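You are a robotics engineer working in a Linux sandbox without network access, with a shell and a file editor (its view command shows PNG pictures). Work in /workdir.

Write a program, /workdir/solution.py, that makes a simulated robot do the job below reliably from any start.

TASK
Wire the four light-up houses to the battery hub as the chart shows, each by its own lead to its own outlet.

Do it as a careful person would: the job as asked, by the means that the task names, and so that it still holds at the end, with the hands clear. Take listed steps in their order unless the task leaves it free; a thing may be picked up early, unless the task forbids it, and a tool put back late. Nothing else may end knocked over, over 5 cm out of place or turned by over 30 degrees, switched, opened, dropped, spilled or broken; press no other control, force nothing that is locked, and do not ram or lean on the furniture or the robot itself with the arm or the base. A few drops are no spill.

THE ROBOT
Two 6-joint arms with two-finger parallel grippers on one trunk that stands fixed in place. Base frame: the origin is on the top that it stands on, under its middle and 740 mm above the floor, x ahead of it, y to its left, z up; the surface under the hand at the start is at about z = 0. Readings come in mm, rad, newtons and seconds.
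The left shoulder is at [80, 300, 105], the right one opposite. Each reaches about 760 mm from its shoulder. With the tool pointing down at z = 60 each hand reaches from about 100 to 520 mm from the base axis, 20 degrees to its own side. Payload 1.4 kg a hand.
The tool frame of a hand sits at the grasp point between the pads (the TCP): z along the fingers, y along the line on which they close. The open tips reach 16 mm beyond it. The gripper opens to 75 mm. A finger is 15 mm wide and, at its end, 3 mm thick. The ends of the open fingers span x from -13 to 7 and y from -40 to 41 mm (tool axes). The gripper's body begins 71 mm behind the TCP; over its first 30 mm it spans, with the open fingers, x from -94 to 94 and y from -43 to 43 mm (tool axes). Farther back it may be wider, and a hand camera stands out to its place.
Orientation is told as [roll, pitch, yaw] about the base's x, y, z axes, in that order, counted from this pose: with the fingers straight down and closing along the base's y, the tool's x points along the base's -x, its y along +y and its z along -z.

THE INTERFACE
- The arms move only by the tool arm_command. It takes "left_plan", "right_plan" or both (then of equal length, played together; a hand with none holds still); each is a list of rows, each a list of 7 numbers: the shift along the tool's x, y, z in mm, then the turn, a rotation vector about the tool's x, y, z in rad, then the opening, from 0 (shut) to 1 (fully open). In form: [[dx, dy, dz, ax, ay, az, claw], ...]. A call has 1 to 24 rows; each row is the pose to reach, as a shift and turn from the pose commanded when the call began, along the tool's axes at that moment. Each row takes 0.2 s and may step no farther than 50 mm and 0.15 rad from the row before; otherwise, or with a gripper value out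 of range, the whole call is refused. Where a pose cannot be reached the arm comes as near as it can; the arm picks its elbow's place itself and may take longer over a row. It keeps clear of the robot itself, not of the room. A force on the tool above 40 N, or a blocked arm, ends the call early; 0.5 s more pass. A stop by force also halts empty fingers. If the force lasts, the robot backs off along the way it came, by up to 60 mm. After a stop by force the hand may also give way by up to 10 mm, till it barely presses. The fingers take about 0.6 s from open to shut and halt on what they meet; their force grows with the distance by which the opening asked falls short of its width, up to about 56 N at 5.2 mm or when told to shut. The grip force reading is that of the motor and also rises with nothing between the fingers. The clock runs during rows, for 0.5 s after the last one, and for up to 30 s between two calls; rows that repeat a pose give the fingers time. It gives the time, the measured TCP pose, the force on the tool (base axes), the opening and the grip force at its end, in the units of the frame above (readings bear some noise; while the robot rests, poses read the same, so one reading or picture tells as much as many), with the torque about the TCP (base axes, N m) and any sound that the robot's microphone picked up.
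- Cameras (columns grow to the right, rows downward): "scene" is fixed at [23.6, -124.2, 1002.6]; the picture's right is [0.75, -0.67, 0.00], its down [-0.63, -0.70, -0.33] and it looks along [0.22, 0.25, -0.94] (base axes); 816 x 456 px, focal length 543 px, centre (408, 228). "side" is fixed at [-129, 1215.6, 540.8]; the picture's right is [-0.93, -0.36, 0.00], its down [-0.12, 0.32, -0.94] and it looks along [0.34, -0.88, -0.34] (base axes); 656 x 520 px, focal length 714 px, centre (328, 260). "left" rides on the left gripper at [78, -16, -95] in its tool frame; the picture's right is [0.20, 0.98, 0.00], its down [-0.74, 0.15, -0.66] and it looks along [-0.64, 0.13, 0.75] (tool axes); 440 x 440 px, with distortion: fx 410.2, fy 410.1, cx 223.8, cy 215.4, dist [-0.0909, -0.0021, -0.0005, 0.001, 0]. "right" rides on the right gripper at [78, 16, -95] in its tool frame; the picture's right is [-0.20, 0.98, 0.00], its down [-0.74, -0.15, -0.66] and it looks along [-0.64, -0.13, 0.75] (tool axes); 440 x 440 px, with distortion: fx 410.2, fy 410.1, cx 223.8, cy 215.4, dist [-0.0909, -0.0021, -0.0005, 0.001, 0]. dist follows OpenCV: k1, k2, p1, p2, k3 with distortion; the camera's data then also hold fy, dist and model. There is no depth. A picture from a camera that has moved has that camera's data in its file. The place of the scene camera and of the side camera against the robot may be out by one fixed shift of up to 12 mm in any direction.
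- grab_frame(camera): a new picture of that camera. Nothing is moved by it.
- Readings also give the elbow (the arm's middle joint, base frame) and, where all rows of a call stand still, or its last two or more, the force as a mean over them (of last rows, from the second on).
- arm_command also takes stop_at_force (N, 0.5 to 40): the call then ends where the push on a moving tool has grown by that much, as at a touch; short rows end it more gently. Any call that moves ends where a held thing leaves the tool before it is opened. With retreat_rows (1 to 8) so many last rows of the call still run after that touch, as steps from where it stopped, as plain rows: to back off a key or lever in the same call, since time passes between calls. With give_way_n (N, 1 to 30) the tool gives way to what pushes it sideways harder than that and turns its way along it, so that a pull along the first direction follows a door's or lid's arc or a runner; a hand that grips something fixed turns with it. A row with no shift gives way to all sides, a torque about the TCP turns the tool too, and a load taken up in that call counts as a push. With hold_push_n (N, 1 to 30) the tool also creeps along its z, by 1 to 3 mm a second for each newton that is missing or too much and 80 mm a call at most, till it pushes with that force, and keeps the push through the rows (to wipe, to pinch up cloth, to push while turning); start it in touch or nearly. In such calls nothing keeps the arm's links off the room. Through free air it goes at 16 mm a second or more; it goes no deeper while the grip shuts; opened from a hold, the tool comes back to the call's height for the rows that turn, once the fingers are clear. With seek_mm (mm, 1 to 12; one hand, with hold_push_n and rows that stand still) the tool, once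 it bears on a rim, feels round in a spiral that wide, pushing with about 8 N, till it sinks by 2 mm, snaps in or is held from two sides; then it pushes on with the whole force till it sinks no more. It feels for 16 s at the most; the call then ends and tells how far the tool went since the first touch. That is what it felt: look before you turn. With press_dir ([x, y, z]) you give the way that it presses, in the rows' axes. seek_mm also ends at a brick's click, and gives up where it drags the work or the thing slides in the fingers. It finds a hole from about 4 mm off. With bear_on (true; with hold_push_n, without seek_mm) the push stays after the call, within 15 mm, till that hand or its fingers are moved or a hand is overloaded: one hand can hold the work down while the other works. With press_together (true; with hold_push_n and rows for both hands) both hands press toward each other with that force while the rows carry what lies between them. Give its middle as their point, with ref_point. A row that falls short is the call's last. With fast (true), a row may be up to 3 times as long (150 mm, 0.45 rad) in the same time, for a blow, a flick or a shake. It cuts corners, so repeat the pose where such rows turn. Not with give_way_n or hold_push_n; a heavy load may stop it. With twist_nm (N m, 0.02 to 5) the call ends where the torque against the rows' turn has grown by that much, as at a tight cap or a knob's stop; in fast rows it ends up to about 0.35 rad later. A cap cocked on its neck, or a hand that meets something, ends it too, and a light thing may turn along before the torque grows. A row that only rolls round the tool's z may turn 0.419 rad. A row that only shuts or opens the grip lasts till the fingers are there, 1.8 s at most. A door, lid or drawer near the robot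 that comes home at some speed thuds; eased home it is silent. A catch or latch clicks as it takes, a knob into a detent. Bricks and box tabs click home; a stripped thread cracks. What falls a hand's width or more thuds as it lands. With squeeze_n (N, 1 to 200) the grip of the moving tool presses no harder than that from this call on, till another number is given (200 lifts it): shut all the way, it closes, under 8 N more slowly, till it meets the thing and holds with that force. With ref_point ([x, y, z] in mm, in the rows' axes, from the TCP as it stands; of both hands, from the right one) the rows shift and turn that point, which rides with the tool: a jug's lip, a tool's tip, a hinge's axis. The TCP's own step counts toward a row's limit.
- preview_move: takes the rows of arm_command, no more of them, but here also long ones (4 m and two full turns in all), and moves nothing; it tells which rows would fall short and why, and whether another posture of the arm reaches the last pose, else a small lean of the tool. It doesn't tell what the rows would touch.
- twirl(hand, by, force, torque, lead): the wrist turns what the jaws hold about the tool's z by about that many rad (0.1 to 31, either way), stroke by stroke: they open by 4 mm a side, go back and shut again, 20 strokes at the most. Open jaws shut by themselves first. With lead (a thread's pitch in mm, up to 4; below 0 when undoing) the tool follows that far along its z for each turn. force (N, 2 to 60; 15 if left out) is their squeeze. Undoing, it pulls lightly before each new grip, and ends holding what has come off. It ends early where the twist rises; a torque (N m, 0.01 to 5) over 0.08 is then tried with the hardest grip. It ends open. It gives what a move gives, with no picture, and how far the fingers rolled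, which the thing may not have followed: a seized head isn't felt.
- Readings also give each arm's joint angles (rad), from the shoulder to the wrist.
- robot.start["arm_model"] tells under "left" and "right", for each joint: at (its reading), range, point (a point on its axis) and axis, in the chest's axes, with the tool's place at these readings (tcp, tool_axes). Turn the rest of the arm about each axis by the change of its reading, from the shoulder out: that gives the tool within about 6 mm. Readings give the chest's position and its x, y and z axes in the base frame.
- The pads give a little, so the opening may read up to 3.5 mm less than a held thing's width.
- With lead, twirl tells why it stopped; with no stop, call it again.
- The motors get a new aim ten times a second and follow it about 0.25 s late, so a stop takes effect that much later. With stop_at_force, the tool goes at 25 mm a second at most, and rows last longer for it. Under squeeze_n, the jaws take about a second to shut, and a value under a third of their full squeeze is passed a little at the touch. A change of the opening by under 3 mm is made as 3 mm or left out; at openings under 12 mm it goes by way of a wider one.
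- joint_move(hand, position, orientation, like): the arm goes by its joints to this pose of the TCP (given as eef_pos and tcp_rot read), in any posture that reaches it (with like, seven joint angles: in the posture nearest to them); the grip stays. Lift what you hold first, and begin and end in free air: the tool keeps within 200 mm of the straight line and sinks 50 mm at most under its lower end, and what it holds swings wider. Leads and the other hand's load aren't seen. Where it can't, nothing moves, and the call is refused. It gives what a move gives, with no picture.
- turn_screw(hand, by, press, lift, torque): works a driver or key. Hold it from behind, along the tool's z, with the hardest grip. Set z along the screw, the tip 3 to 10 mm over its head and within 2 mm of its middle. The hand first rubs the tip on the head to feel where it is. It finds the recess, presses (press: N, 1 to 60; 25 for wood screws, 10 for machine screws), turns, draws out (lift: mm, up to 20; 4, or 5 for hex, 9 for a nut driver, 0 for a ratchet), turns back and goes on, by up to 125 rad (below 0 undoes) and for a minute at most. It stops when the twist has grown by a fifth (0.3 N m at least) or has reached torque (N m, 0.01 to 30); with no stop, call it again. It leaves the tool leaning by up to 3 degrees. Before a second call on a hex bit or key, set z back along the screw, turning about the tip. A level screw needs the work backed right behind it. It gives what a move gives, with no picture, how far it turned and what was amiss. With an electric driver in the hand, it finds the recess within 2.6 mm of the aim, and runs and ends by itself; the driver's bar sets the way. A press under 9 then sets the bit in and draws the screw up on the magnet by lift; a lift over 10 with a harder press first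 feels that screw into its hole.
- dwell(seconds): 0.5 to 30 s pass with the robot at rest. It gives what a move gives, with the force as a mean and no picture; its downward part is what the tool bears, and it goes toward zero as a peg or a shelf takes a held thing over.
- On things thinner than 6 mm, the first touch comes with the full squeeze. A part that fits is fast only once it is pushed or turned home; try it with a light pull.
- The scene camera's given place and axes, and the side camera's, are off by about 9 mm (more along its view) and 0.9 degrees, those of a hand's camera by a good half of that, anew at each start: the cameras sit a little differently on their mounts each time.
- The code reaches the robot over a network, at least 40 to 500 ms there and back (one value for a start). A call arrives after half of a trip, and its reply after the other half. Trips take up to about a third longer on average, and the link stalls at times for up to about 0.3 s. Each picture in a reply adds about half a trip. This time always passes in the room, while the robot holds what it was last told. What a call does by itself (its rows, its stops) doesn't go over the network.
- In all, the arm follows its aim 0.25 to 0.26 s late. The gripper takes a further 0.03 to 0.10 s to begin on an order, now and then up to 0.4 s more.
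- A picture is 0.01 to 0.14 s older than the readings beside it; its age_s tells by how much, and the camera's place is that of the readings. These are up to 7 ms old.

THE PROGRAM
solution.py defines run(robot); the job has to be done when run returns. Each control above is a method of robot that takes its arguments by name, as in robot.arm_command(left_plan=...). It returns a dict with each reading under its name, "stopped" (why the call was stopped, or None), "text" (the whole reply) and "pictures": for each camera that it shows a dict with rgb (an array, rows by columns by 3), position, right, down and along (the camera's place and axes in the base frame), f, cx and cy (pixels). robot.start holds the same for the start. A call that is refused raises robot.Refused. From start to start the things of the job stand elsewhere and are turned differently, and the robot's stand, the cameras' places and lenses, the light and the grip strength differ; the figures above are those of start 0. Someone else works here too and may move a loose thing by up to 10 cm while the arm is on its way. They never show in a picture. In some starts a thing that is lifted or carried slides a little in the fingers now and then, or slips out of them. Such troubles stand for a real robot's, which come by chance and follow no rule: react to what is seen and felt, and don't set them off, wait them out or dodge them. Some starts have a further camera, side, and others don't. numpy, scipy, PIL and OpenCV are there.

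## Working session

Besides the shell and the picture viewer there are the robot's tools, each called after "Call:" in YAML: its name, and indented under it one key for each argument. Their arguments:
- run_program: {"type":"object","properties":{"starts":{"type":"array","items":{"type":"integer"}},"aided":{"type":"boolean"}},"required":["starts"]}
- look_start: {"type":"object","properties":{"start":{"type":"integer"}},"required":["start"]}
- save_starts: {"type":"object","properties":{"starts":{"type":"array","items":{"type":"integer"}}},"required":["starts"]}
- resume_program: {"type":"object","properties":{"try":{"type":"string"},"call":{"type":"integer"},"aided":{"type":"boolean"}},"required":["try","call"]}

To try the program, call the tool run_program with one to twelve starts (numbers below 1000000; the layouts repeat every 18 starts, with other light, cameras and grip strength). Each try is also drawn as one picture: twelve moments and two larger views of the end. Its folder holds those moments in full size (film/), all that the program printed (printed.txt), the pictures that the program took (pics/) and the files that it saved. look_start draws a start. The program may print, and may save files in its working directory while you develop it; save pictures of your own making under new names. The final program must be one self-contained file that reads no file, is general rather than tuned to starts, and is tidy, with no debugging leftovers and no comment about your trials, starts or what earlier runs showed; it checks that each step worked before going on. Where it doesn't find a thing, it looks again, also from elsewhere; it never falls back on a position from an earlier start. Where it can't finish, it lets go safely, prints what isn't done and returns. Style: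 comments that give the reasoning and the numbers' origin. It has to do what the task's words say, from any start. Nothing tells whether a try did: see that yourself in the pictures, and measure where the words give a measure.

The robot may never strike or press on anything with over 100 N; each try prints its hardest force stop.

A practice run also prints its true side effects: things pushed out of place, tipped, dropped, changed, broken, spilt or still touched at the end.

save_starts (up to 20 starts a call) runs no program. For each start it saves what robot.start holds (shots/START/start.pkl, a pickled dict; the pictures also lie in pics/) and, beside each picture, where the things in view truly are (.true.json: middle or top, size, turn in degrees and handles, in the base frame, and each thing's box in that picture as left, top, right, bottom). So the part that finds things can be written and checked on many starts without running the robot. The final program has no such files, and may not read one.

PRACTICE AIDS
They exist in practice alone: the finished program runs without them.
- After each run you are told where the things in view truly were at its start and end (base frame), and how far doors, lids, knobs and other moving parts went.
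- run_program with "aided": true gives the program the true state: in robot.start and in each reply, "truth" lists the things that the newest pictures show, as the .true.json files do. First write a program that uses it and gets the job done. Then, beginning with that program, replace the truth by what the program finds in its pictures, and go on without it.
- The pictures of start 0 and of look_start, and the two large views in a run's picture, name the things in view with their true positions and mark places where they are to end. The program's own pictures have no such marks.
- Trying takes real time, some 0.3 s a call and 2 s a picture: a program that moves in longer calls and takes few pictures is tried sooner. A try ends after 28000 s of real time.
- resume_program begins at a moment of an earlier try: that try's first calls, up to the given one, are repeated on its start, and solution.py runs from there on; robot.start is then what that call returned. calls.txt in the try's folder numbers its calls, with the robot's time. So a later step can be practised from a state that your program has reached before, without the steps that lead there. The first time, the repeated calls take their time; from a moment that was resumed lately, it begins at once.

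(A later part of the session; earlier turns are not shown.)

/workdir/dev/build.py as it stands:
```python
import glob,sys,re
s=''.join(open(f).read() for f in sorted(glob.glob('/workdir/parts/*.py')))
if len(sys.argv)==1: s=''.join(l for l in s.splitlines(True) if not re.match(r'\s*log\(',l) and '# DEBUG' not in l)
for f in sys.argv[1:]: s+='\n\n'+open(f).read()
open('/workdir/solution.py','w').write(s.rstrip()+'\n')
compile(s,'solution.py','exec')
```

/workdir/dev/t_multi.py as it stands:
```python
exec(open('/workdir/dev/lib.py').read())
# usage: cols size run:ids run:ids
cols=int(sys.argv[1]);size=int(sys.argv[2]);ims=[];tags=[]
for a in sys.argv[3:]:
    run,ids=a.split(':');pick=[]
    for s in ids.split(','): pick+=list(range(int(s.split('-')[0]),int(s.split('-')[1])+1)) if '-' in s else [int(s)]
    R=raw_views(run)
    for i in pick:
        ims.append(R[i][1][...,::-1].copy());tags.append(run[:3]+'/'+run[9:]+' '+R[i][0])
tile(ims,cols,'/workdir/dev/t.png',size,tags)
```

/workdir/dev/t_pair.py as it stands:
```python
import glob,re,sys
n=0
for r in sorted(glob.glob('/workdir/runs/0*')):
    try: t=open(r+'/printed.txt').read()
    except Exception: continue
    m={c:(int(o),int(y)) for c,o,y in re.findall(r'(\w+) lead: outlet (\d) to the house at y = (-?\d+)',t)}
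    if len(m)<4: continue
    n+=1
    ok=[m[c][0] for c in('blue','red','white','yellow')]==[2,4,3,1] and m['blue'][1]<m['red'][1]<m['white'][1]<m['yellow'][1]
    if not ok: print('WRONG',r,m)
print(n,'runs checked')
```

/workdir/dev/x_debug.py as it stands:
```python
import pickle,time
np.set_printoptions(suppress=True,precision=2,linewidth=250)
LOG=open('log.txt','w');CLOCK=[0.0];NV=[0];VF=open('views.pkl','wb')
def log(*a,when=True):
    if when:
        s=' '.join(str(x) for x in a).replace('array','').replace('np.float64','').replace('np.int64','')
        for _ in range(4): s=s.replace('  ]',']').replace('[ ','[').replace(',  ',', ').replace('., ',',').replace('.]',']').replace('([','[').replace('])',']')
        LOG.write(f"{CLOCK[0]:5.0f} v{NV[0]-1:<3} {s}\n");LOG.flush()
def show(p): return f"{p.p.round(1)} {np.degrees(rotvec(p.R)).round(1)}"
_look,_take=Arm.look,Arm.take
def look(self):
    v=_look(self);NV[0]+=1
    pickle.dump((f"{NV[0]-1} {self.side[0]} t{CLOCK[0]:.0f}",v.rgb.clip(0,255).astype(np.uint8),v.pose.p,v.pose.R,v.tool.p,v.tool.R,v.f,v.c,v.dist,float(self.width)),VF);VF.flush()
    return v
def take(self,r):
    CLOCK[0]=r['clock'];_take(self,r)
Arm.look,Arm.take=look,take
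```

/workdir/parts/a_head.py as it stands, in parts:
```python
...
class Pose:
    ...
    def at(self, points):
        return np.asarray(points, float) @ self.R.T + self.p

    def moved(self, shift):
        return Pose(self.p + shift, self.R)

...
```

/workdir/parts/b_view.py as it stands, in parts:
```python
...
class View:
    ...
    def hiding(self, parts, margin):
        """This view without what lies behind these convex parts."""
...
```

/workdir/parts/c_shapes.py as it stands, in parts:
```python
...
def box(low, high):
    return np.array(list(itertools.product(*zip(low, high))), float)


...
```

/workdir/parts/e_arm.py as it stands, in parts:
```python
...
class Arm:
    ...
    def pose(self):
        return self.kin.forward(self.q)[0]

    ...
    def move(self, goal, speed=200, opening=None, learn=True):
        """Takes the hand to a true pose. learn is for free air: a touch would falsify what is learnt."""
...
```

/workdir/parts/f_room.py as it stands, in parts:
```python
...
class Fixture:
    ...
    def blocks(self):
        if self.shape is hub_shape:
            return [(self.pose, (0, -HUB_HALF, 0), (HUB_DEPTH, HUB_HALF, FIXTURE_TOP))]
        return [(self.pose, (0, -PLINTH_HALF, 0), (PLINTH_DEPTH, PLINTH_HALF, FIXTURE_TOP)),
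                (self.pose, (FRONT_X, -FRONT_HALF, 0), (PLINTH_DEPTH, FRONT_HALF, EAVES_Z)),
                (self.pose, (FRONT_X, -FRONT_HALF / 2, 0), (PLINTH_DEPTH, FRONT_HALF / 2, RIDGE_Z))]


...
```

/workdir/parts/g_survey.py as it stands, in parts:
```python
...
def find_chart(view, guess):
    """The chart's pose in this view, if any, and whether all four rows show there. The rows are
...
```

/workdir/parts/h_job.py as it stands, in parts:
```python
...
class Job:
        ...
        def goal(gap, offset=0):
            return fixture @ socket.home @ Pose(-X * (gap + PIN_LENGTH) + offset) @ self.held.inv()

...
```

```bash
cd /workdir && grep -n -E " 75[3-8]\.[0-9]" runs/038_start84/calls.txt | cut -c1-420; cat parts/e_arm.py
```

```text
464:464 754.1 s arm_command
465:465 754.3 s grab_frame
466:466 756.4 s arm_command
467:467 757.4 s arm_command

# ---------------------------------------------------------------- the arms

class Trouble(Exception):
    """A step did not work; it may be tried again."""


def hand_pose(p, heading, tilt):
    """The fingers point down and, by tilt, ahead; the camera is behind them."""
    return Pose(p, rot(Z * heading) @ rot(-Y * tilt) @ TOOL_DOWN)


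class Kinematics:
    """The six real joints of an arm (the model's third is a dummy)."""
    USED = [0, 1, 3, 4, 5, 6]

    def __init__(self, start, side):
        model = start["arm_model"][side]
        chest = Pose(start["chest position"], Rotation.from_matrix(np.array(start["chest axes"]).T).as_matrix())
        self.home, self.range = (np.array(model[k])[self.USED] for k in ("at", "range"))
        self.points = chest.at(np.array(model["point"])[self.USED])
        self.axes = np.array(model["axis"])[self.USED] @ chest.R.T
        self.axes /= np.linalg.norm(self.axes, axis=1, keepdims=True)
        self.tool = chest @ Pose(model["tcp"], Rotation.from_matrix(np.array(model["tool_axes"]).T).as_matrix())
        self.base = self.points[0] * [1, 1, 0]
        self.range[0, 1] = 1.42     # swung farther inward, the arm meets the pole between the bases

    def corrected(self, errors):
        """The arm as it truly is, if its joints read short by the first six errors
        and it stands shifted by the last three."""
        true = copy.copy(self)
        true.home = self.home - errors[:6]
        true.points, true.tool = self.points + errors[6:], self.tool.moved(errors[6:])
        return true

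    def bearing(self, point):
        return float(np.arctan2(point[1] - self.base[1], point[0] - self.base[0]))

    def forward(self, q):
        """The tool's pose and its Jacobian."""
        link, points, axes = Pose(), [], []
        for point, axis, angle in zip(self.points, self.axes, q - self.home):
            points.append(link.at(point))
            axes.append(link.R @ axis)
            turn = rot(axis * angle)
            link = link @ Pose(point - turn @ point, turn)
        tool = link @ self.tool
        return tool, np.vstack([np.cross(axes, tool.p - np.array(points)).T, np.array(axes).T])

    def solve(self, goal, q=None):
        """Joint angles for a pose, and how far (rad) they keep from the joints'
        ends and from a stretched elbow; below 0 if it is out of reach."""
        if q is None:
            q = self.home.copy()
            q[0] += (self.bearing(goal.p) - self.bearing(self.tool.p)) * self.axes[0, 2]
            q[5] += wrap(np.arctan2(-goal.R[0, 1], goal.R[1, 1]) - self.bearing(goal.p)) * self.axes[5, 2]
        for _ in range(16):
            tool, jacobian = self.forward(q)
            miss = np.r_[(goal.p - tool.p) / 200, rotvec(goal.R @ tool.R.T)]
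            if abs(miss).max() < 5e-5:
                # The elbow is straight at 0.24 rad.
                return q, min((q - self.range[:, 0]).min(), (self.range[:, 1] - q).min(), q[2] - 0.45)
            jacobian[:3] /= 200
            step = np.linalg.solve(jacobian.T @ jacobian + 2e-4 * np.eye(6), jacobian.T @ miss)
            q = q + step * min(1, 0.4 / (abs(step).max() + 1e-9))
        return q, -1.0

    def homeward(self, point):
        """The level direction from a point to the middle of the arm's reach."""
        way = (self.base + X * 270 - point) * [1, 1, 0]
        return way / max(norm(way), 1)

    def eased(self, goal, q=None):
        """The goal, with the hand turned a little if that keeps the wrist's joints off their ends."""
        pose = goal
        for _ in range(8):
            q, room = self.solve(pose, q)
            if room > 0.04:
                return pose if norm(rotvec(pose.R @ goal.R.T)) < 0.5 else goal
            wrist = np.clip(q[3:], self.range[3:, 0] + 0.08, self.range[3:, 1] - 0.08)
            if (wrist == q[3:]).all():
                break
            pose = Pose(goal.p, self.forward(np.r_[q[:3], wrist])[0].R)
        return goal

    def route(self, start, q, goal, speed):
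        """Joint angles row by row, easing in and out. The TCP goes straight; the
        hand turns as its joints would, so never through the roll's dead sector."""
        end, room = self.solve(goal, q if norm(rotvec(goal.R @ start.R.T)) < 0.5 else None)
        if room < 0.02:
            raise Trouble("a pose is out of reach")
        # A radian counts as the 250 mm from the wrist to the fingertips.
        length = max(norm(goal.p - start.p), 250 * abs(end - q).max())
        count = int(np.ceil(max(1.5 * length / (0.2 * speed), 0.55 * length ** 0.5, 1)))
        route = [q]
        for share in (1 - np.cos(np.pi * np.arange(1, count + 1) / count)) / 2:
            between = q + share * (end - q)
            step, room = self.solve(Pose(start.toward(goal, share).p, self.forward(between)[0].R), between)
            if room < 0 and share > 0.2:
                raise Trouble("the way is out of reach")
            route.append(step if room >= 0 else between)
        return np.array(route)


class Arm:
    """Moves one arm. Its joints are springs with dry friction: each stops short
    of its aim, so the aim is led by that slack. Rows count from the pose last
    commanded, which a stop changes untold; so that pose is learnt from where the
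    joints come to rest."""
    # Measured by turning each joint to and fro, and by pressing on a plinth.
    SAG = np.array([0, -2, -2.4, -0.8, 0.6, 0.2]) / 1000
    SLACK = np.array([7.1, 15.7, 19, 15.2, 15.3, 14.4]) / 1000
    SCATTER = 0.0035
    STIFFNESS = np.array([80, 80, 80, 10, 10, 10]) * 1000.0     # N mm / rad

    def __init__(self, robot, side):
        self.robot, self.side = robot, side
        self.told = self.kin = Kinematics(robot.start, side)        # as it reads, and as it truly is
        self.take(robot.start)
        self.aim = self.read            # the pose last commanded
        self.doubt = self.SLACK ** 2    # the variance of its joint angles
        self.opening = 75.0             # the opening last commanded
        self.give = 14                  # how far a cord may hold the hand off its goal
        self.mount = self.read.inv() @ camera_pose(robot.start["pictures"][side])
        self.eye = find_camera(robot.start["pictures"][side], self.mount, self.width)

    @property
    def pose(self):
        return self.kin.forward(self.q)[0]

    def find_camera(self):
        self.eye = find_camera(self.robot.grab_frame(camera=self.side)["pictures"][self.side], self.mount, self.width)

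    def take(self, reading):
        place, turn, joints, self.width = (reading[f"{self.side}_{name}"] for name in
                                           ("eef_pos", "tcp_rot", "joint angles", "grip_width"))
        self.read = Pose(place, Rotation.from_euler("xyz", turn).as_matrix() @ TOOL_DOWN)
        self.q = self.told.solve(self.read, np.array(joints)[self.told.USED])[0]

    def send(self, aims, **options):
        """One call. Gives why it ended early, if it did."""
        steps = [self.aim.inv() @ aim for aim in aims]
        plan = [[float(v) for v in (*s.p, *rotvec(s.R), self.opening / 75)] for s in steps]
        try:
            reading = self.robot.arm_command(**{f"{self.side}_plan": plan}, **options)
        except self.robot.Refused as refusal:
            raise Trouble(f"a move was refused: {refusal}") from None
        self.take(reading)
        self.aim = aims[-1]
        short = next((reading[k] for k in reading if k.startswith(f"{self.side} hand")), None)
        if reading["stopped"] or short:
            self.aim, self.doubt = self.read, (2 * self.SLACK) ** 2
        return reading["stopped"], short

    def play(self, aims, opening=None, **options):
        """Sends these aims as rows, with more between where a step is too long."""
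        def steps(a, b):
            count = int(max(norm(b.p - a.p) / 48, norm(rotvec(b.R @ a.R.T)) / 0.14)) + 1
            return [a.toward(b, (k + 1) / count) for k in range(count)]

        self.opening = self.opening if opening is None else opening
        rows = [row for a, b in zip([self.aim] + aims, aims) for row in steps(a, b)]
        for first in range(0, len(rows), 24):
            before = self.aim
            stopped, short = self.send(rows[first:first + 24], **options)
            if short:       # at the edge of what the robot allows, the next small move would fall short too
                self.send(steps(self.aim, before)[:1] * 3)
            if stopped or short:
                raise Trouble(f"the {self.side} arm was held up: {stopped or short}")

    def fingers(self, opening, **options):
        self.play([self.aim] * 5, opening, **options)

    def slack(self, q):
        """The shoulder's friction grows with its load, as the arm leans out."""
        return self.SLACK + [0, 0.019 * (q[1] + 0.08), 0, 0, 0, 0]

    def lead(self, q, turn):
        """How far ahead to aim each joint for this turn; a joint that is to stay
        is aimed at the middle of its slack, where it does not creep."""
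        way = np.sign(turn) * (abs(turn) > 0.0008)
        return self.SAG + way * self.slack(q) * (0.87 + 0.15 * ramp(abs(turn), 0, 0.02))

    def move(self, goal, speed=200, opening=None, learn=True):
        """Takes the hand to a true pose. learn is for free air: a touch would falsify what is learnt."""
        route = self.kin.route(self.pose, self.q, goal, speed)
        turns = [route[min(k + 2, len(route) - 1)] - route[max(k - 3, 0)] for k in range(1, len(route))]
        if norm(route[-1] - route[0]) < 0.15:
            turns = [route[-1] - route[0]] * len(turns)
        low, high = self.kin.range.T
        aims = [np.clip(q + self.lead(q, turn), low + 0.01, high - 0.01) for q, turn in zip(route[1:], turns)]
        self.play([self.told.forward(q)[0] for q in aims + aims[-1:]], opening)
        if learn:
            # A Kalman step for each joint; one that was to stay may rest anywhere in its slack.
            noise = np.where(abs(turns[-1]) > 0.0008, self.SCATTER, 0.6 * self.slack(self.q)) ** 2
            self.doubt = self.doubt + (self.SCATTER / 3) ** 2
            gain = self.doubt / (self.doubt + noise)
            self.aim = self.told.forward(aims[-1] + gain * (self.q + self.lead(self.q, turns[-1]) - aims[-1]))[0]
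            self.doubt = (1 - gain) * self.doubt

    def carry(self, goal):
        """Goes in short legs, since a cord may have been caught with the plug: the wrist
        then gives by 6 mm a newton, while a free hand arrives within 5 mm."""
        stops = [self.pose]
        for q in self.kin.route(self.pose, self.q, goal, 50):
            pose = self.kin.forward(q)[0]
            if norm(pose.p - stops[-1].p) > 45 and norm(goal.p - pose.p) > 15 and self.kin.solve(pose, q)[1] > 0.03:
                stops.append(pose)
        for last, stop in zip(stops, stops[1:] + [goal]):
            self.move(stop, learn=False)
            log("    leg", round(norm(self.pose.p - stop.p), 1), when=norm(self.pose.p - stop.p) > 5)
            if norm(self.pose.p - stop.p) > self.give:
                self.move(last, learn=False)
                raise Trouble(f"a cord holds the {self.side} hand back")

    def shift(self, by, speed, learn=True):
        """Moves the hand by so much; at the edge of its reach it also turns, or draws in."""
        inward = -rot(Z * self.kin.bearing(self.pose.p))[:, 0]
        goals = (self.kin.eased(self.pose.moved(by + way * far), self.q)
                 for way in (inward, self.kin.homeward(self.pose.p)) for far in (0, 10, 20, 35, 60))
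        within_reach = (goal for goal in goals if self.kin.solve(goal, self.q)[1] > 0.03)
        self.move(next(within_reach, self.pose.moved(by)), speed, learn=learn)

    def bent(self, goal, force, point, since):
        """The aim at which the soft joints, coming from the angles since, put the
        hand at the goal and press with this force at this point."""
        q = self.kin.solve(goal, self.q)[0]
        load = self.kin.forward(q)[1].T @ np.r_[force, np.cross(point - goal.p, force)]
        return self.told.forward(q + load / self.STIFFNESS + self.lead(q, q - since))[0]

    def look(self):
        """A picture from this hand; it also tells where the hand has crept to."""
        picture = self.robot.grab_frame(camera=self.side)["pictures"][self.side]
        self.read = camera_pose(picture) @ self.mount.inv()
        self.q = self.told.solve(self.read, self.q)[0]
        tool = self.pose
        whole = View(picture, tool @ self.eye)
        view = whole.hiding([tool.at(part) for part in finger_parts(self.width) + [FINGER_RAILS]], 2)
        view.arm, view.q, view.tool, view.whole = self, self.q, tool, whole
        return view

    def place(self, view):
        """Moves one of its views to where it is now thought to have been taken."""
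        view.tool = self.kin.forward(view.q)[0]
        view.pose = view.whole.pose = view.tool @ self.eye


class Calibration:
    """The joints read off by fixed angles and each arm by a fixed shift, which adds
    up to centimetres. Least squares finds these errors and the fixtures' places
    together: a fixture stands level, and in one place from wherever it is seen."""
    ARM_DOUBT = [0.02] * 3 + [0.06] * 3 + [9] * 3
    # What such errors leave unexplained in a sighting: the links' flex, the camera's mount.
    NOISE = spread_of([1.5] * 3 + [0.008] * 3)

    def __init__(self, arms):
        self.arms, self.fixtures, self.sightings = arms, [], []
        self.state = np.zeros(18)       # nine errors an arm, then x, y and heading of each fixture

    def learn(self, view, fixture, fit):
        if fixture not in self.fixtures:
            self.fixtures.append(fixture)
            self.state = np.r_[self.state, fit.pose.p[:2], fit.pose.heading]
        weight = np.linalg.inv(fit.spread + self.NOISE)
        self.sightings.append((view.arm, view.q, fixture, view.tool.inv() @ fit.pose, weight))
        prior = np.r_[np.tile(self.ARM_DOUBT, 2) ** -2.0, np.zeros(len(self.state) - 18)]
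        self.apply()
        for _ in range(4):
            info, pull = np.diag(prior), -prior * self.state
            for arm, q, fixture, relative, weight in self.sightings:
                tool, jacobian = arm.kin.forward(q)
                seen = tool @ relative
                miss = np.r_[fixture.pose.p - seen.p, rotvec(fixture.pose.R @ seen.R.T)]
                a, f = 9 * self.arms.index(arm), 18 + 3 * self.fixtures.index(fixture)
                gain = np.zeros((6, len(self.state)))
                gain[:, a:a + 6] = jacobian
                gain[:3, a:a + 9] += np.c_[np.cross(jacobian[3:].T, seen.p - tool.p).T, np.eye(3)]
                gain[[0, 1, 5], [f, f + 1, f + 2]] = -1
                weighted = gain.T @ weight / (1 + miss @ weight @ miss / 20)       # wild sightings count little
                info, pull = info + weighted @ gain, pull + weighted @ miss
            self.state = self.state + np.linalg.solve(info, pull)
            self.apply()

    def apply(self):
        for arm, errors in zip(self.arms, self.state[:18].reshape(2, 9)):
            arm.kin = arm.told.corrected(errors)
        for fixture, (x, y, heading) in zip(self.fixtures, self.state[18:].reshape(-1, 3)):
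            fixture.pose = level([x, y, 0], heading)
```

```bash
cd /workdir && python3 dev/t_multi.py 3 440 038_start84:167,168,169
```

```text
(no output)
```

View /workdir/dev/t.png

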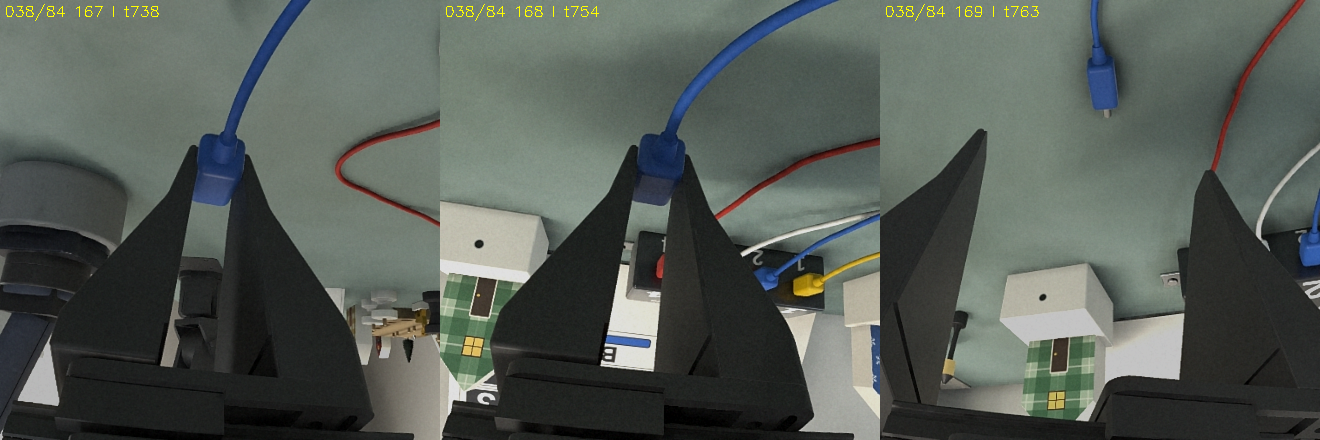

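```bash
cd /workdir && grep -h "laid high" runs/03[0-38]*/log.txt | sed 's/.*by//' | tr -d '[]' | awk '{print int($3+100.5)-100}' | sort -n | uniq -c | awk '{printf "%s:%s ",$2,$1}'; echo; for r in runs/03[0-38]*; do grep -H -B3 "passed its limit" $r/log.txt | cut -c1-170; done
```

```text
-1:8 0:59 1:82 2:100 3:36 4:21 5:13 6:5 7:2 8:2 16:1 17:2 
runs/031_start56/log.txt- 1020 v202    down 0 0 miss [2.1 -1.2  0.5] [0.8  0.1 -0.3]
runs/031_start56/log.txt- 1022 v203      fit [223.6 100.3  11.8] 45 0.85 73
runs/031_start56/log.txt- 1022 v203    down 0.0 0 miss [1.   1.6 -0.4] [0.6 -0.1  0. ]
runs/031_start56/log.txt: 1024 v203 SETBACK the left arm was held up: stopped in row 1 (left hand): the force on the tool passed its limit at 40 N (the readings are from 
runs/032_start56/log.txt-  427 v74     down 19 0 miss [-0.2  2.2  0.7] [0.3 -0.2 -0.2]
runs/032_start56/log.txt-  430 v75       fit [266.7  78.4  10.9] -46 0.96 76
runs/032_start56/log.txt-  430 v75     down 0 0 miss [-0.5  1.5  0.1] [0.3 -0.4  0.3]
runs/032_start56/log.txt:  432 v75  SETBACK the left arm was held up: stopped in row 1 (left hand): the force on the tool passed its limit at 40 N (the readings are from 
runs/038_start84/log.txt-  738 v167     hold [1.7 0.1 0.5] [0.2 -0.5  0.1] w 14.3 known 0.99 best 0.99 89
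runs/038_start84/log.txt-  738 v167   lay at [240.  -100.     7.5] 0
runs/038_start84/log.txt-  754 v167   travel left 3 legs to [206. -100.   61] miss [1.4 -0.1  0.2]
runs/038_start84/log.txt:  756 v168 SETBACK the left arm was held up: stopped in row 6 (left hand): the force on the tool passed its limit at 40 N (the readings are from 
```

```bash
cd /workdir && python3 - <<'E'
import sys;sys.path.insert(0,'/workdir/dev');from ed import ed
ed('h','''                arm.move(goal.moved(Z * 0.5), 70, learn=False)
''','''                arm.move(goal.moved(Z * 8), 70, learn=False)
                arm.move(goal.moved(Z * 0.5), 15, learn=False)      # the table may be met a few mm early
''')
ed('g','''        view = view.hiding([pose.at(box(low, high)) for house in room.houses for pose, low, high in house.blocks()], 3)
''','''        view = view.hiding([pose.at(box(low, high)) for house in room.houses for pose, low, high in house.blocks()], 3)
''','''        pose, whole = find_chart(view, chart) if view else (None, False)
        chart = pose or chart
''','''        found, whole = find_chart(view, chart) if view else (None, False)
        chart = found or chart
''')
E
grep -E "CHOOSE|lay at|SETBACK|NOTE|inspect" runs/038_start90/log.txt | cut -c1-130
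```

```text
  130 v16  NOTE orders [('bwyr', 9.8), ('wyrb', 10.0), ('yrbw', 10.6), ('yrwb', 10.9)]
  130 v16  CHOOSE red [347.  89.   8] 90 right tilt 0.5 turned False lean 0 open 34 None 4.3
  145 v17  NOTE cords [11. 12] landing 0
  169 v24    lay at [180.  120.    7.5] 86
  188 v26  CHOOSE red [388.  79.   6] 88 right tilt 0.5 turned False lean -0.15 open 26 None 5.3
  217 v33    lay at [200.  -120.     7.5] -17
  244 v35  CHOOSE yellow [260. 115.   8] 119 right tilt 0.5 turned False lean 0 open 34 None 4.1
  279 v41    lay at [180.  160.    7.5] 103
  295 v43  CHOOSE yellow [319.  93.   8] 86 left tilt 0.5 turned True lean 0 open 34 None 4.8
  334 v48    lay at [280.  460.    7.5] -52
  365 v50  CHOOSE blue [231. 309.   8] -62 left tilt 0.5 turned False lean 0 open 34 outlet 2 1.8
  438 v65    inspect blue outlet 2 [-0.3 -0.   0.5] [-0.  -0.1 -0.6] support 1.0 95 inside 1.0
  438 v65  CHOOSE blue [202. 269.   9] -62 left tilt 0.5 turned False lean -0.15 open 26 its house 4.4
  446 v66  SETBACK the blue plug needs another grip
  446 v66  CHOOSE blue [199. 267.   9] -47 left tilt -0.35 turned False lean 0 open 34 None 5.3
  467 v71    lay at [240.  220.    7.5] -86
  480 v73  CHOOSE blue [238. 216.  10] -46 left tilt -0.35 turned False lean 0 open 34 None 5.2
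  503 v79    lay at [240.  220.    7.5] -86
  515 v81  CHOOSE blue [236. 216.  11] -51 left tilt -0.15 turned False lean 0 open 34 None 5.3
  537 v86    lay at [240.  240.    7.5] -86
  566 v89  CHOOSE cord blue end [221. 267.   3] at [198. 295.   3] to [260.  400.    7.5] left tilt 0.3 turned True lean 0 open 17
  598 v96  NOTE pinched 2.4
  617 v97  CHOOSE blue [251. 319.   5] -77 left tilt 0.5 turned False lean 0 open 26 its house 5.3
  686 v113 SETBACK the blue plug did not find its house
  686 v114   lay at [260.  340.    7.5] -52
  720 v116 CHOOSE blue [263. 335.  10] 40 left tilt 0.1 turned False lean 0 open 34 None 4.4
  752 v124   lay at [300.  260.    7.5] 0
  768 v126 CHOOSE blue [305. 272.  11] -3 left tilt 0.3 turned False lean -0.3 open 26 None 5.5
  794 v134   lay at [300.  220.    7.5] -34
  806 v136 CHOOSE blue [306. 226.  12] -15 left tilt 0.1 turned False lean 0 open 26 None 5.4
  854 v150 NOTE leaned tilt 0.1 turned False lean 0.45 open 26 14.5
  860 v152   lay at [300.  220.    7.5] 17
  873 v154 NOTE orders [('bwyr', 3.5), ('bwry', 5.6), ('wyrb', 5.7), ('wybr', 6.4)]
  873 v154 CHOOSE blue [302. 219.  11] 2 left tilt 0.5 turned False lean 0 open 34 None 3.8
  878 v155 NOTE cords [11. 12. 13.  8.  9. 10. 11. 13. 17. 18. 19. 20. 21. 22] landing -5
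  898 v160 SETBACK the fingers do not get down by the blue lead
  906 v161 CHOOSE blue [301. 218.  11] 1 left tilt -0.15 turned False lean 0 open 34 None 4.6
  912 v162 SETBACK the blue plug needs another grip
  912 v162 CHOOSE blue [298. 220.  14] 2 left tilt 0.1 turned False lean 0 open 34 None 4.5
  952 v172 NOTE leaned tilt 0.1 turned False lean 0.45 open 26 14.5
  958 v174   lay at [200.   40.    7.5] -52
  979 v176 CHOOSE white [360. 235.   7] -71 left tilt 0.5 turned False lean 0 open 34 its house 0.6
 1051 v196   inspect white its house [-0.3  0.2  0.3] [0.3 -0.8 -0.3] support 0.91 91 inside 1.0
 1051 v196 CHOOSE white [262. 161.  13] -72 left tilt 0.5 turned False lean 0 open 34 outlet 3 1.5
 1112 v213   inspect white outlet 3 [0.1 -0.1  0.5] [-1.5  0.1 -0.4] support 1.0 93 inside 1.0
 1112 v213 NOTE orders [('yrb', 0.0), ('ybr', 1.8), ('byr', 1.8), ('ryb', 1.8)]
 1112 v213 CHOOSE yellow [278. 458.  14] -97 left tilt 0.3 turned True lean 0 open 34 None 5.0
 1127 v214 SETBACK the yellow plug is no longer where it was
 1127 v214 CHOOSE yellow [241. 441.  10] -155 left tilt 0.1 turned True lean 0 open 34 None 5.5
 1151 v220   lay at [260.  480.    7.5] 103
 1165 v222 CHOOSE yellow [260. 473.   8] 143 left tilt 0.3 turned False lean 0 open 34 None 4.7
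 1180 v223 NOTE cords [11. 12. 13] landing -5
 1200 v229   lay at [280.  500.    7.5] 86
 1212 v231 CHOOSE yellow [281. 491.  13] 119 left tilt 0.5 turned False lean -0.15 open 26 outlet 1 2.7
 1217 v232 NOTE cords [11. 12] landing 0
 1271 v245   inspect yellow outlet 1 [-0.8 -0.2  0.5] [-1.  -1.4 -0. ] support 0.99 95 inside 1.0
 1271 v245 CHOOSE yellow [176. 155.  10] 174 left tilt 0.3 turned True lean 0 open 34 None 5.7
 1299 v250   lay at [280.  440.    7.5] 103
 1326 v252 CHOOSE yellow [274. 433.   9] 94 left tilt 0.5 turned False lean 0 open 34 its house 1.3
 1382 v264   inspect yellow its house [0.9  0.3 -0.4] [2.1 0.5 0.7] support 0.98 92 inside 1.0
 1399 v268 NOTE orders [('br', 0.0), ('rb', 1.5)]
 1399 v268 CHOOSE blue [229.  83.   9] -104 left tilt 0.5 turned False lean 0 open 34 its house 2.6
 1406 v269 SETBACK the blue lead lies over its own plug
 1406 v269 CHOOSE red [209.   9.  10] -158 left tilt 0.5 turned False lean 0 open 34 None 4.4
 1432 v275   lay at [180.  -100.     7.5] -103
 1462 v280 CHOOSE red [202.  -7.   9] -169 left tilt 0.3 turned False lean 0 open 34 None 4.6
 1502 v288 NOTE leaned tilt 0.3 turned False lean 0.45 open 26 18.9
 1505 v289 SETBACK the red plug is not held well: the fingers are 18.9 mm apart
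 1528 v292 CHOOSE red [200.  -4.   9] -169 left tilt 0.3 turned True lean 0 open 34 None 5.6
 1568 v301 NOTE leaned tilt 0.3 turned True lean -0.45 open 26 18.8
 1574 v303   lay at [180.  120.    7.5] 86
 1609 v308 CHOOSE blue [226.  86.   8] -128 left tilt 0.5 turned False lean 0 open 34 its house 2.6
 1636 v313 NOTE hanging {'red'} 6
 1693 v326   inspect blue its house [0.9  0.4 -0.5] [3.2 0.3 1.2] support 0.77 88 inside 0.62
 1693 v326 NOTE orders [('r', 0.0)]
 1693 v326 CHOOSE red [173. 121.  10] 92 right tilt 0.5 turned False lean 0 open 34 outlet 4 3.6
 1710 v327 SETBACK the red plug is no longer where it was
 1739 v333 CHOOSE red [249. 289.   7] 142 left tilt 0.1 turned True lean 0 open 34 None 5.4
 1760 v338   lay at [180.  120.    7.5] 103
 1804 v346 CHOOSE red [174. 125.  11] 142 right tilt 0.5 turned False lean -0.15 open 26 outlet 4 4.4
 1866 v361 NOTE leaned tilt 0.5 turned False lean -0.45 open 26 14.7
 1902 v371 NOTE missed [-0.8  2.5  3.9]
 1931 v380   inspect red outlet 4 [0.3 0.1 0.2] [3.6 0.4 0. ] support 1.0 94 inside 1.0
 1951 v386 CHOOSE red [369. -137.    9] -139 left tilt 0.5 turned False lean 0.3 open 26 its house 4.6
 1968 v387 SETBACK the red plug is no longer where it was
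 1979 v388 CHOOSE red [373. -140.   15] -148 right tilt 0.3 turned True lean 0 open 34 None 4.6
 1992 v389 SETBACK the red plug needs another grip
 1992 v389 NOTE no grip [[365,-137, 12], -115)]
 2000 v391 CHOOSE cord red end [390. -109.    3] at [370. -46.   3] to [300.   40.    7.5] right tilt 0.3 turned False lean 0 open
 2023 v398 NOTE pinched 0.8
 2039 v399 CHOOSE red [352. -61.   9] -63 right tilt -0.15 turned True lean 0 open 34 None 5.7
 2073 v407   lay at [200.  -120.     7.5] -86
 2095 v410 CHOOSE cord red end [215. -90.   3] at [228. -69.   3] to [200.  120.    7.5] right tilt 0.3 turned False lean 0 open 1
 2118 v419 NOTE pinched 3.0
 2153 v425 CHOOSE red [158.  67.   6] -90 left tilt 0.5 turned False lean -0.15 open 26 its house 3.5
 2229 v442   inspect red its house [1.5  0.3 -0.6] [3.3 0.5 1.1] support 0.93 90 inside 1.0
 2236 v443   inspect blue its house [-0.6  0.6 -0.5] [-1.5  0.5 -3.1] support 0.93 81 inside 1.0
 2245 v444   inspect blue outlet 2 [0.2 -0.2  0. ] [-0.3  0.2  0.6] support 0.99 82 inside 1.0
 2245 v444   inspect red outlet 4 [0.5 0.1 0. ] [3.8  0.3 -0.3] support 0.99 85 inside 1.0
 2245 v444   inspect white outlet 3 [-0.2  0.   0.5] [0.1 -0.3 -0.2] support 1.0 84 inside 1.0
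 2245 v444   inspect yellow outlet 1 [0.2 -0.4  0.2] [-1.5 -0.9  0.6] support 0.99 79 inside 1.0
 2250 v445   inspect red its house [0.6 -0.2 -0.6] [0.4 0.8 0.8] support 1.0 83 inside 1.0
 2253 v446   inspect white its house [0.1  0.1 -0.3] [0.1 0.6 0.2] support 1.0 84 inside 1.0
 2256 v447   inspect yellow its house [0.2 -0.5 -0.5] [0.5 0.5 1.8] support 1.0 84 inside 1.0
```

```bash
cd /workdir && cat parts/f_room.py | sed -n 1,215p
```

```text
# ---------------------------------------------------------------- what is known of the table

class Fixture:
    """The hub or a house."""

    def __init__(self, shape):
        self.shape, self.pose, self.weight = shape, None, 0
        self.front = np.zeros((0, 3))       # colours seen on a house's front

    def blocks(self):
        if self.shape is hub_shape:
            return [(self.pose, (0, -HUB_HALF, 0), (HUB_DEPTH, HUB_HALF, FIXTURE_TOP))]
        return [(self.pose, (0, -PLINTH_HALF, 0), (PLINTH_DEPTH, PLINTH_HALF, FIXTURE_TOP)),
                (self.pose, (FRONT_X, -FRONT_HALF, 0), (PLINTH_DEPTH, FRONT_HALF, EAVES_Z)),
                (self.pose, (FRONT_X, -FRONT_HALF / 2, 0), (PLINTH_DEPTH, FRONT_HALF / 2, RIDGE_Z))]


class Socket:
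    """An outlet of the hub or a house's inlet, with the colour of the lead that belongs in it."""

    def __init__(self, name, fixture, place, colour):
        self.name, self.fixture, self.colour = name, fixture, colour
        self.home = Pose(place - X * PLUG_FRONT)        # a seated plug, in the fixture's frame
        self.filled = False     # a plug sticks in it
        self.depth = 0.0        # how far its pin is in
        self.checked = False    # seen so since the hands last moved a lead
        self.pushes = 0

    @property
    def shallow(self):
        """The last look, from above, is good to 0.8 mm, and better than those in between.
        A pinched cord keeps a plug 1.5 mm out."""
        needed = PIN_LENGTH - (0.9 if self.pushes < 2 else 1.2) if self.checked else PIN_HOME
        return self.filled and self.depth < needed

    @property
    def seat(self):
        return self.fixture.pose @ self.home


class Plug:
    """A plug that lies loose; sureness tells how clearly its two ends were told apart."""

    def __init__(self, colour, pose, sureness=0.2):
        self.colour, self.pose, self.sureness = colour, pose, sureness
        self.covered = False        # by its own lead

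    def update(self, fit):
        if self.pose.R[:, 0] @ fit.pose.R[:, 0] > -0.5:
            self.pose, self.sureness = fit.pose, max(self.sureness, fit.sureness)
        elif fit.sureness >= self.sureness:
            self.pose, self.sureness = fit.pose, fit.sureness
        else:
            self.pose, self.sureness = fit.reverse, self.sureness - fit.sureness


class Room:
    """The fixtures and their sockets, the loose plugs, and a map of each lead's cord."""
    # The arms' bases, the pole of the scene camera between them, and the bases' feet:
    # the room that preview_move keeps clear round them.
    STAND = [(Pose([60, y, 0]), (-60, -60, 0), (60, 60, 170)) for y in (-300, 300)] + [
        (Pose(), (-60, -50, 0), (45, 50, 900))]
    FEET = [(Pose([60, y, 0]), (-60, -60, 0), (45, 60, 65)) for y in (-245, 245)]

    def __init__(self):
        self.hub, self.houses, self.sockets, self.plugs = None, [], [], []
        self.span = (-np.inf, np.inf)       # the stretch of table, in y, that the job takes up
        self.cells = np.array(list(itertools.product(range(100, 481, 5), range(-800, 801, 5), [3])), float)
        self.cords = {colour: np.zeros(len(self.cells)) for colour in COLOURS}

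    @property
    def fixtures(self):
        return self.houses + [self.hub] * (self.hub is not None)

    def open_sockets(self, colour):
        return [s for s in self.sockets if s.colour == colour and not s.filled]

    def anchored(self):
        return {s.colour for s in self.sockets if s.filled}

    def missing(self, colour):
        return len(self.loose(colour)) < len(self.open_sockets(colour))

    def loose(self, colour):
        return [p for p in self.plugs if p.colour == colour]

    def exposure(self, colours, points):
        """From 0 to 1: how surely one of these leads, once wired, covers these points.
        Its cord springs into a bow before its sockets: half an ellipse, give or take 45 mm."""
        inside = np.full(len(points), -np.inf)
        for colour in colours:
            a, b = (s.seat.at(-X * PIN_TIP) for s in self.sockets if s.colour == colour)
            depth = np.sqrt(max(2 * (CORD_LENGTH / np.pi) ** 2 - norm(b - a) ** 2 / 4, 0))
            angle = np.linspace(0, np.pi, 20)
            bow = (a + b) / 2 + np.outer(np.cos(angle), b - a) / 2 - np.outer(np.sin(angle), X * depth)
            outline = np.float32(np.vstack([bow, a + 99 * X, b + 99 * X])[:, :2])
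            depths = [cv2.pointPolygonTest(outline, tuple(p[:2]), True) for p in np.array(points).tolist()]
            inside = np.maximum(inside, depths)
        return ramp(inside, -65, -25)

    def open_spots(self):
        """A grid of places for a plug in the open, between the row and the robot."""
        spots = self.cells[(self.cells[:, :2] % 20 == 0).all(axis=1)] * [1, 1, 0] + Z * PLUG_HALF
        spots = spots[abs(self.before_row(spots) - 165) < 90]
        spots = spots[(spots[:, 1] > self.span[0] + 70) & (spots[:, 1] < self.span[1] - 70)]
        for pose, _, _ in self.STAND:
            spots = spots[distances(spots, pose.p) > 170]
        return spots

    def crowding(self, colour, points):
        """How much of this lead's cord was last seen round each point: 1 for a cord through it."""
        cord = self.cells[self.cords[colour] > 0.5]
        return np.exp(-(distances(points[:, None], cord) / 25) ** 2).sum(axis=1) / 12

    def parking(self, colour, start, earlier):
        """Free spots to which a plug may be moved from this pose, and what speaks against
        each: the bows of the leads that are wired earlier, the way there, and its cord
        being drawn over other plugs or shoved among the things beyond the row's ends."""
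        middle, half, spots = np.mean(self.span), np.ptp(self.span) / 2, self.open_spots()
        for socket in self.sockets:
            if socket.filled and socket.colour == colour:
                spots = spots[distances(spots, socket.seat.p) < 0.7 * CORD_LENGTH]
        fold = -start.R[:, 0] * CORD_LENGTH / 2
        cords = np.linspace(spots, start.p + fold, 12)
        costs = (8 * self.exposure(earlier, spots) + distances(spots, start.p) / 100
                 + np.maximum(abs(spots[:, 1] + fold[1] - middle) - half, 0) / 50)
        for other in self.plugs:
            if norm(other.pose.p - start.p) > 10:
                apart, harm = distances(cords, other.pose.p), 0.4 if other.colour == colour else 1.2
                costs += 20 * (apart[0] < 45) + harm * ramp(apart.min(axis=0), 50, 25)
        return spots, costs

    def lead_order(self, colours):
        """Loose plugs have to make way for each lead's bow. Gives the order with the least of that."""
        wired = [c for c in COLOURS if c not in colours]

        @functools.cache
        def effort(colour, earlier):
            return sum(self.exposure(earlier, [p.pose.p])[0]
                       * (1 + self.parking(colour, p.pose, [*wired, *earlier])[1].min(initial=9))
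                       for p in self.loose(colour))

        costs = {order: sum(effort(c, frozenset(order[:k])) for k, c in enumerate(order))
                 for order in itertools.permutations(colours)}
        log("NOTE orders", [(''.join(c[0] for c in o), round(float(costs[o]), 1)) for o in sorted(costs, key=costs.get)[:4]])
        return list(min(costs, key=costs.get))

    def overhung(self, point, reach):
        return any(s.filled and norm((s.seat.p - point)[:2]) < reach for s in self.sockets)

    def drop(self, plug):
        self.plugs = [p for p in self.plugs if p is not plug]

    def forget(self, colour):
        self.plugs = [p for p in self.plugs if p.colour != colour]

    def stirred(self):
        """A lead is being moved, and it may drag others along."""
        for socket in self.sockets:
            socket.checked = False
        for plug in self.plugs:
            plug.covered = False

    def before_row(self, points):
        """How far these points lie before the faces with the sockets."""
        faces = np.array(sorted((f.pose.p for f in self.fixtures), key=lambda p: p[1]))
        return np.interp(points[..., 1], faces[:, 1], faces[:, 0]) - points[..., 0]

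    def obstacles(self, but=None):
        """A function that gives points' distances from all that a hand must not meet."""
        blocks = self.STAND + self.FEET + [b for f in self.fixtures for b in f.blocks()]
        plugs = [p.pose for p in self.plugs if p is not but]
        plugs += [s.seat for s in self.sockets if s.filled and s is not but]
        blocks += [(pose, -half, half) for pose in plugs
                   for half in np.array([(PLUG_FRONT, PLUG_HALF, PLUG_HALF), (PIN_TIP, 3, 3)])]
        if np.isfinite(self.span).all():
            # Other things stand beyond the row's ends, none higher than a house's eaves.
            blocks += [(Pose(Y * self.span[0]), (120, -900, 0), (900, 0, EAVES_Z)),
                       (Pose(Y * self.span[1]), (120, 0, 0), (900, 900, EAVES_Z)),
                       (self.hub.pose, (110, -900, 0), (300, 900, 400))]       # the chart and the wall
        low, high = (np.array([b[k] for b in blocks], float) for k in (1, 2))
        axes = np.array([b[0].R for b in blocks])
        centres = np.array([b[0].at(c) for b, c in zip(blocks, (low + high) / 2)])

        def gaps(points):
            out = abs((points - centres[:, None]) @ axes) - (high - low)[:, None] / 2
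            return (np.linalg.norm(np.maximum(out, 0), axis=2) + np.minimum(out.max(axis=2), 0)).min(axis=0)
        return gaps

    @staticmethod
    def plain(view, points):
        """Would a plug that lay at these points show whole and large enough?"""
        points = np.atleast_2d(points)
        near = (points - view.pose.p) @ view.pose.R[:, 2] < view.f[0] / 1.1
        return near & view.sees(points[:, None] + box((-20, -20, 0), (20, 20, 0))[::2]).all(axis=1) & view.sees(points)

    def note(self, view):
        """Brings the loose plugs and the cords up to date from a picture, and
        gives the plugs that it shows."""
        shown = []
        depth = (self.cells - view.pose.p) @ view.pose.R[:, 2]
        seen = view.sees(self.cells) & (depth > 50) & (depth < 400) & (self.before_row(self.cells) > 15)
        uv = view.project(self.cells[seen])
        for colour in COLOURS:
            if seen.any():
                self.cords[colour][seen] = sample(cv2.dilate(view.strands(colour), np.ones((5, 5))), uv)
            wanted = len(self.open_sockets(colour)) if self.sockets else 2
            old, new = self.loose(colour), []
            found = find_plugs(view, colour, [p.pose for p in old]) if wanted else []
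            found = sorted((f for f in found if self.may_be_loose(view, f, colour)), key=lambda f: -f.rating)[:wanted]
            for fit in found:
                plug = min(old, key=lambda p: norm(p.pose.p - fit.pose.p), default=None)
                if plug is not None and norm(plug.pose.p - fit.pose.p) < 20:
                    old.remove(plug)
```

```bash
cd /workdir && python3 dev/lint.py x; python3 dev/build.py dev/x_debug.py
```

```text
attr never read set()
2260 lines; >120: 0 max 120
```

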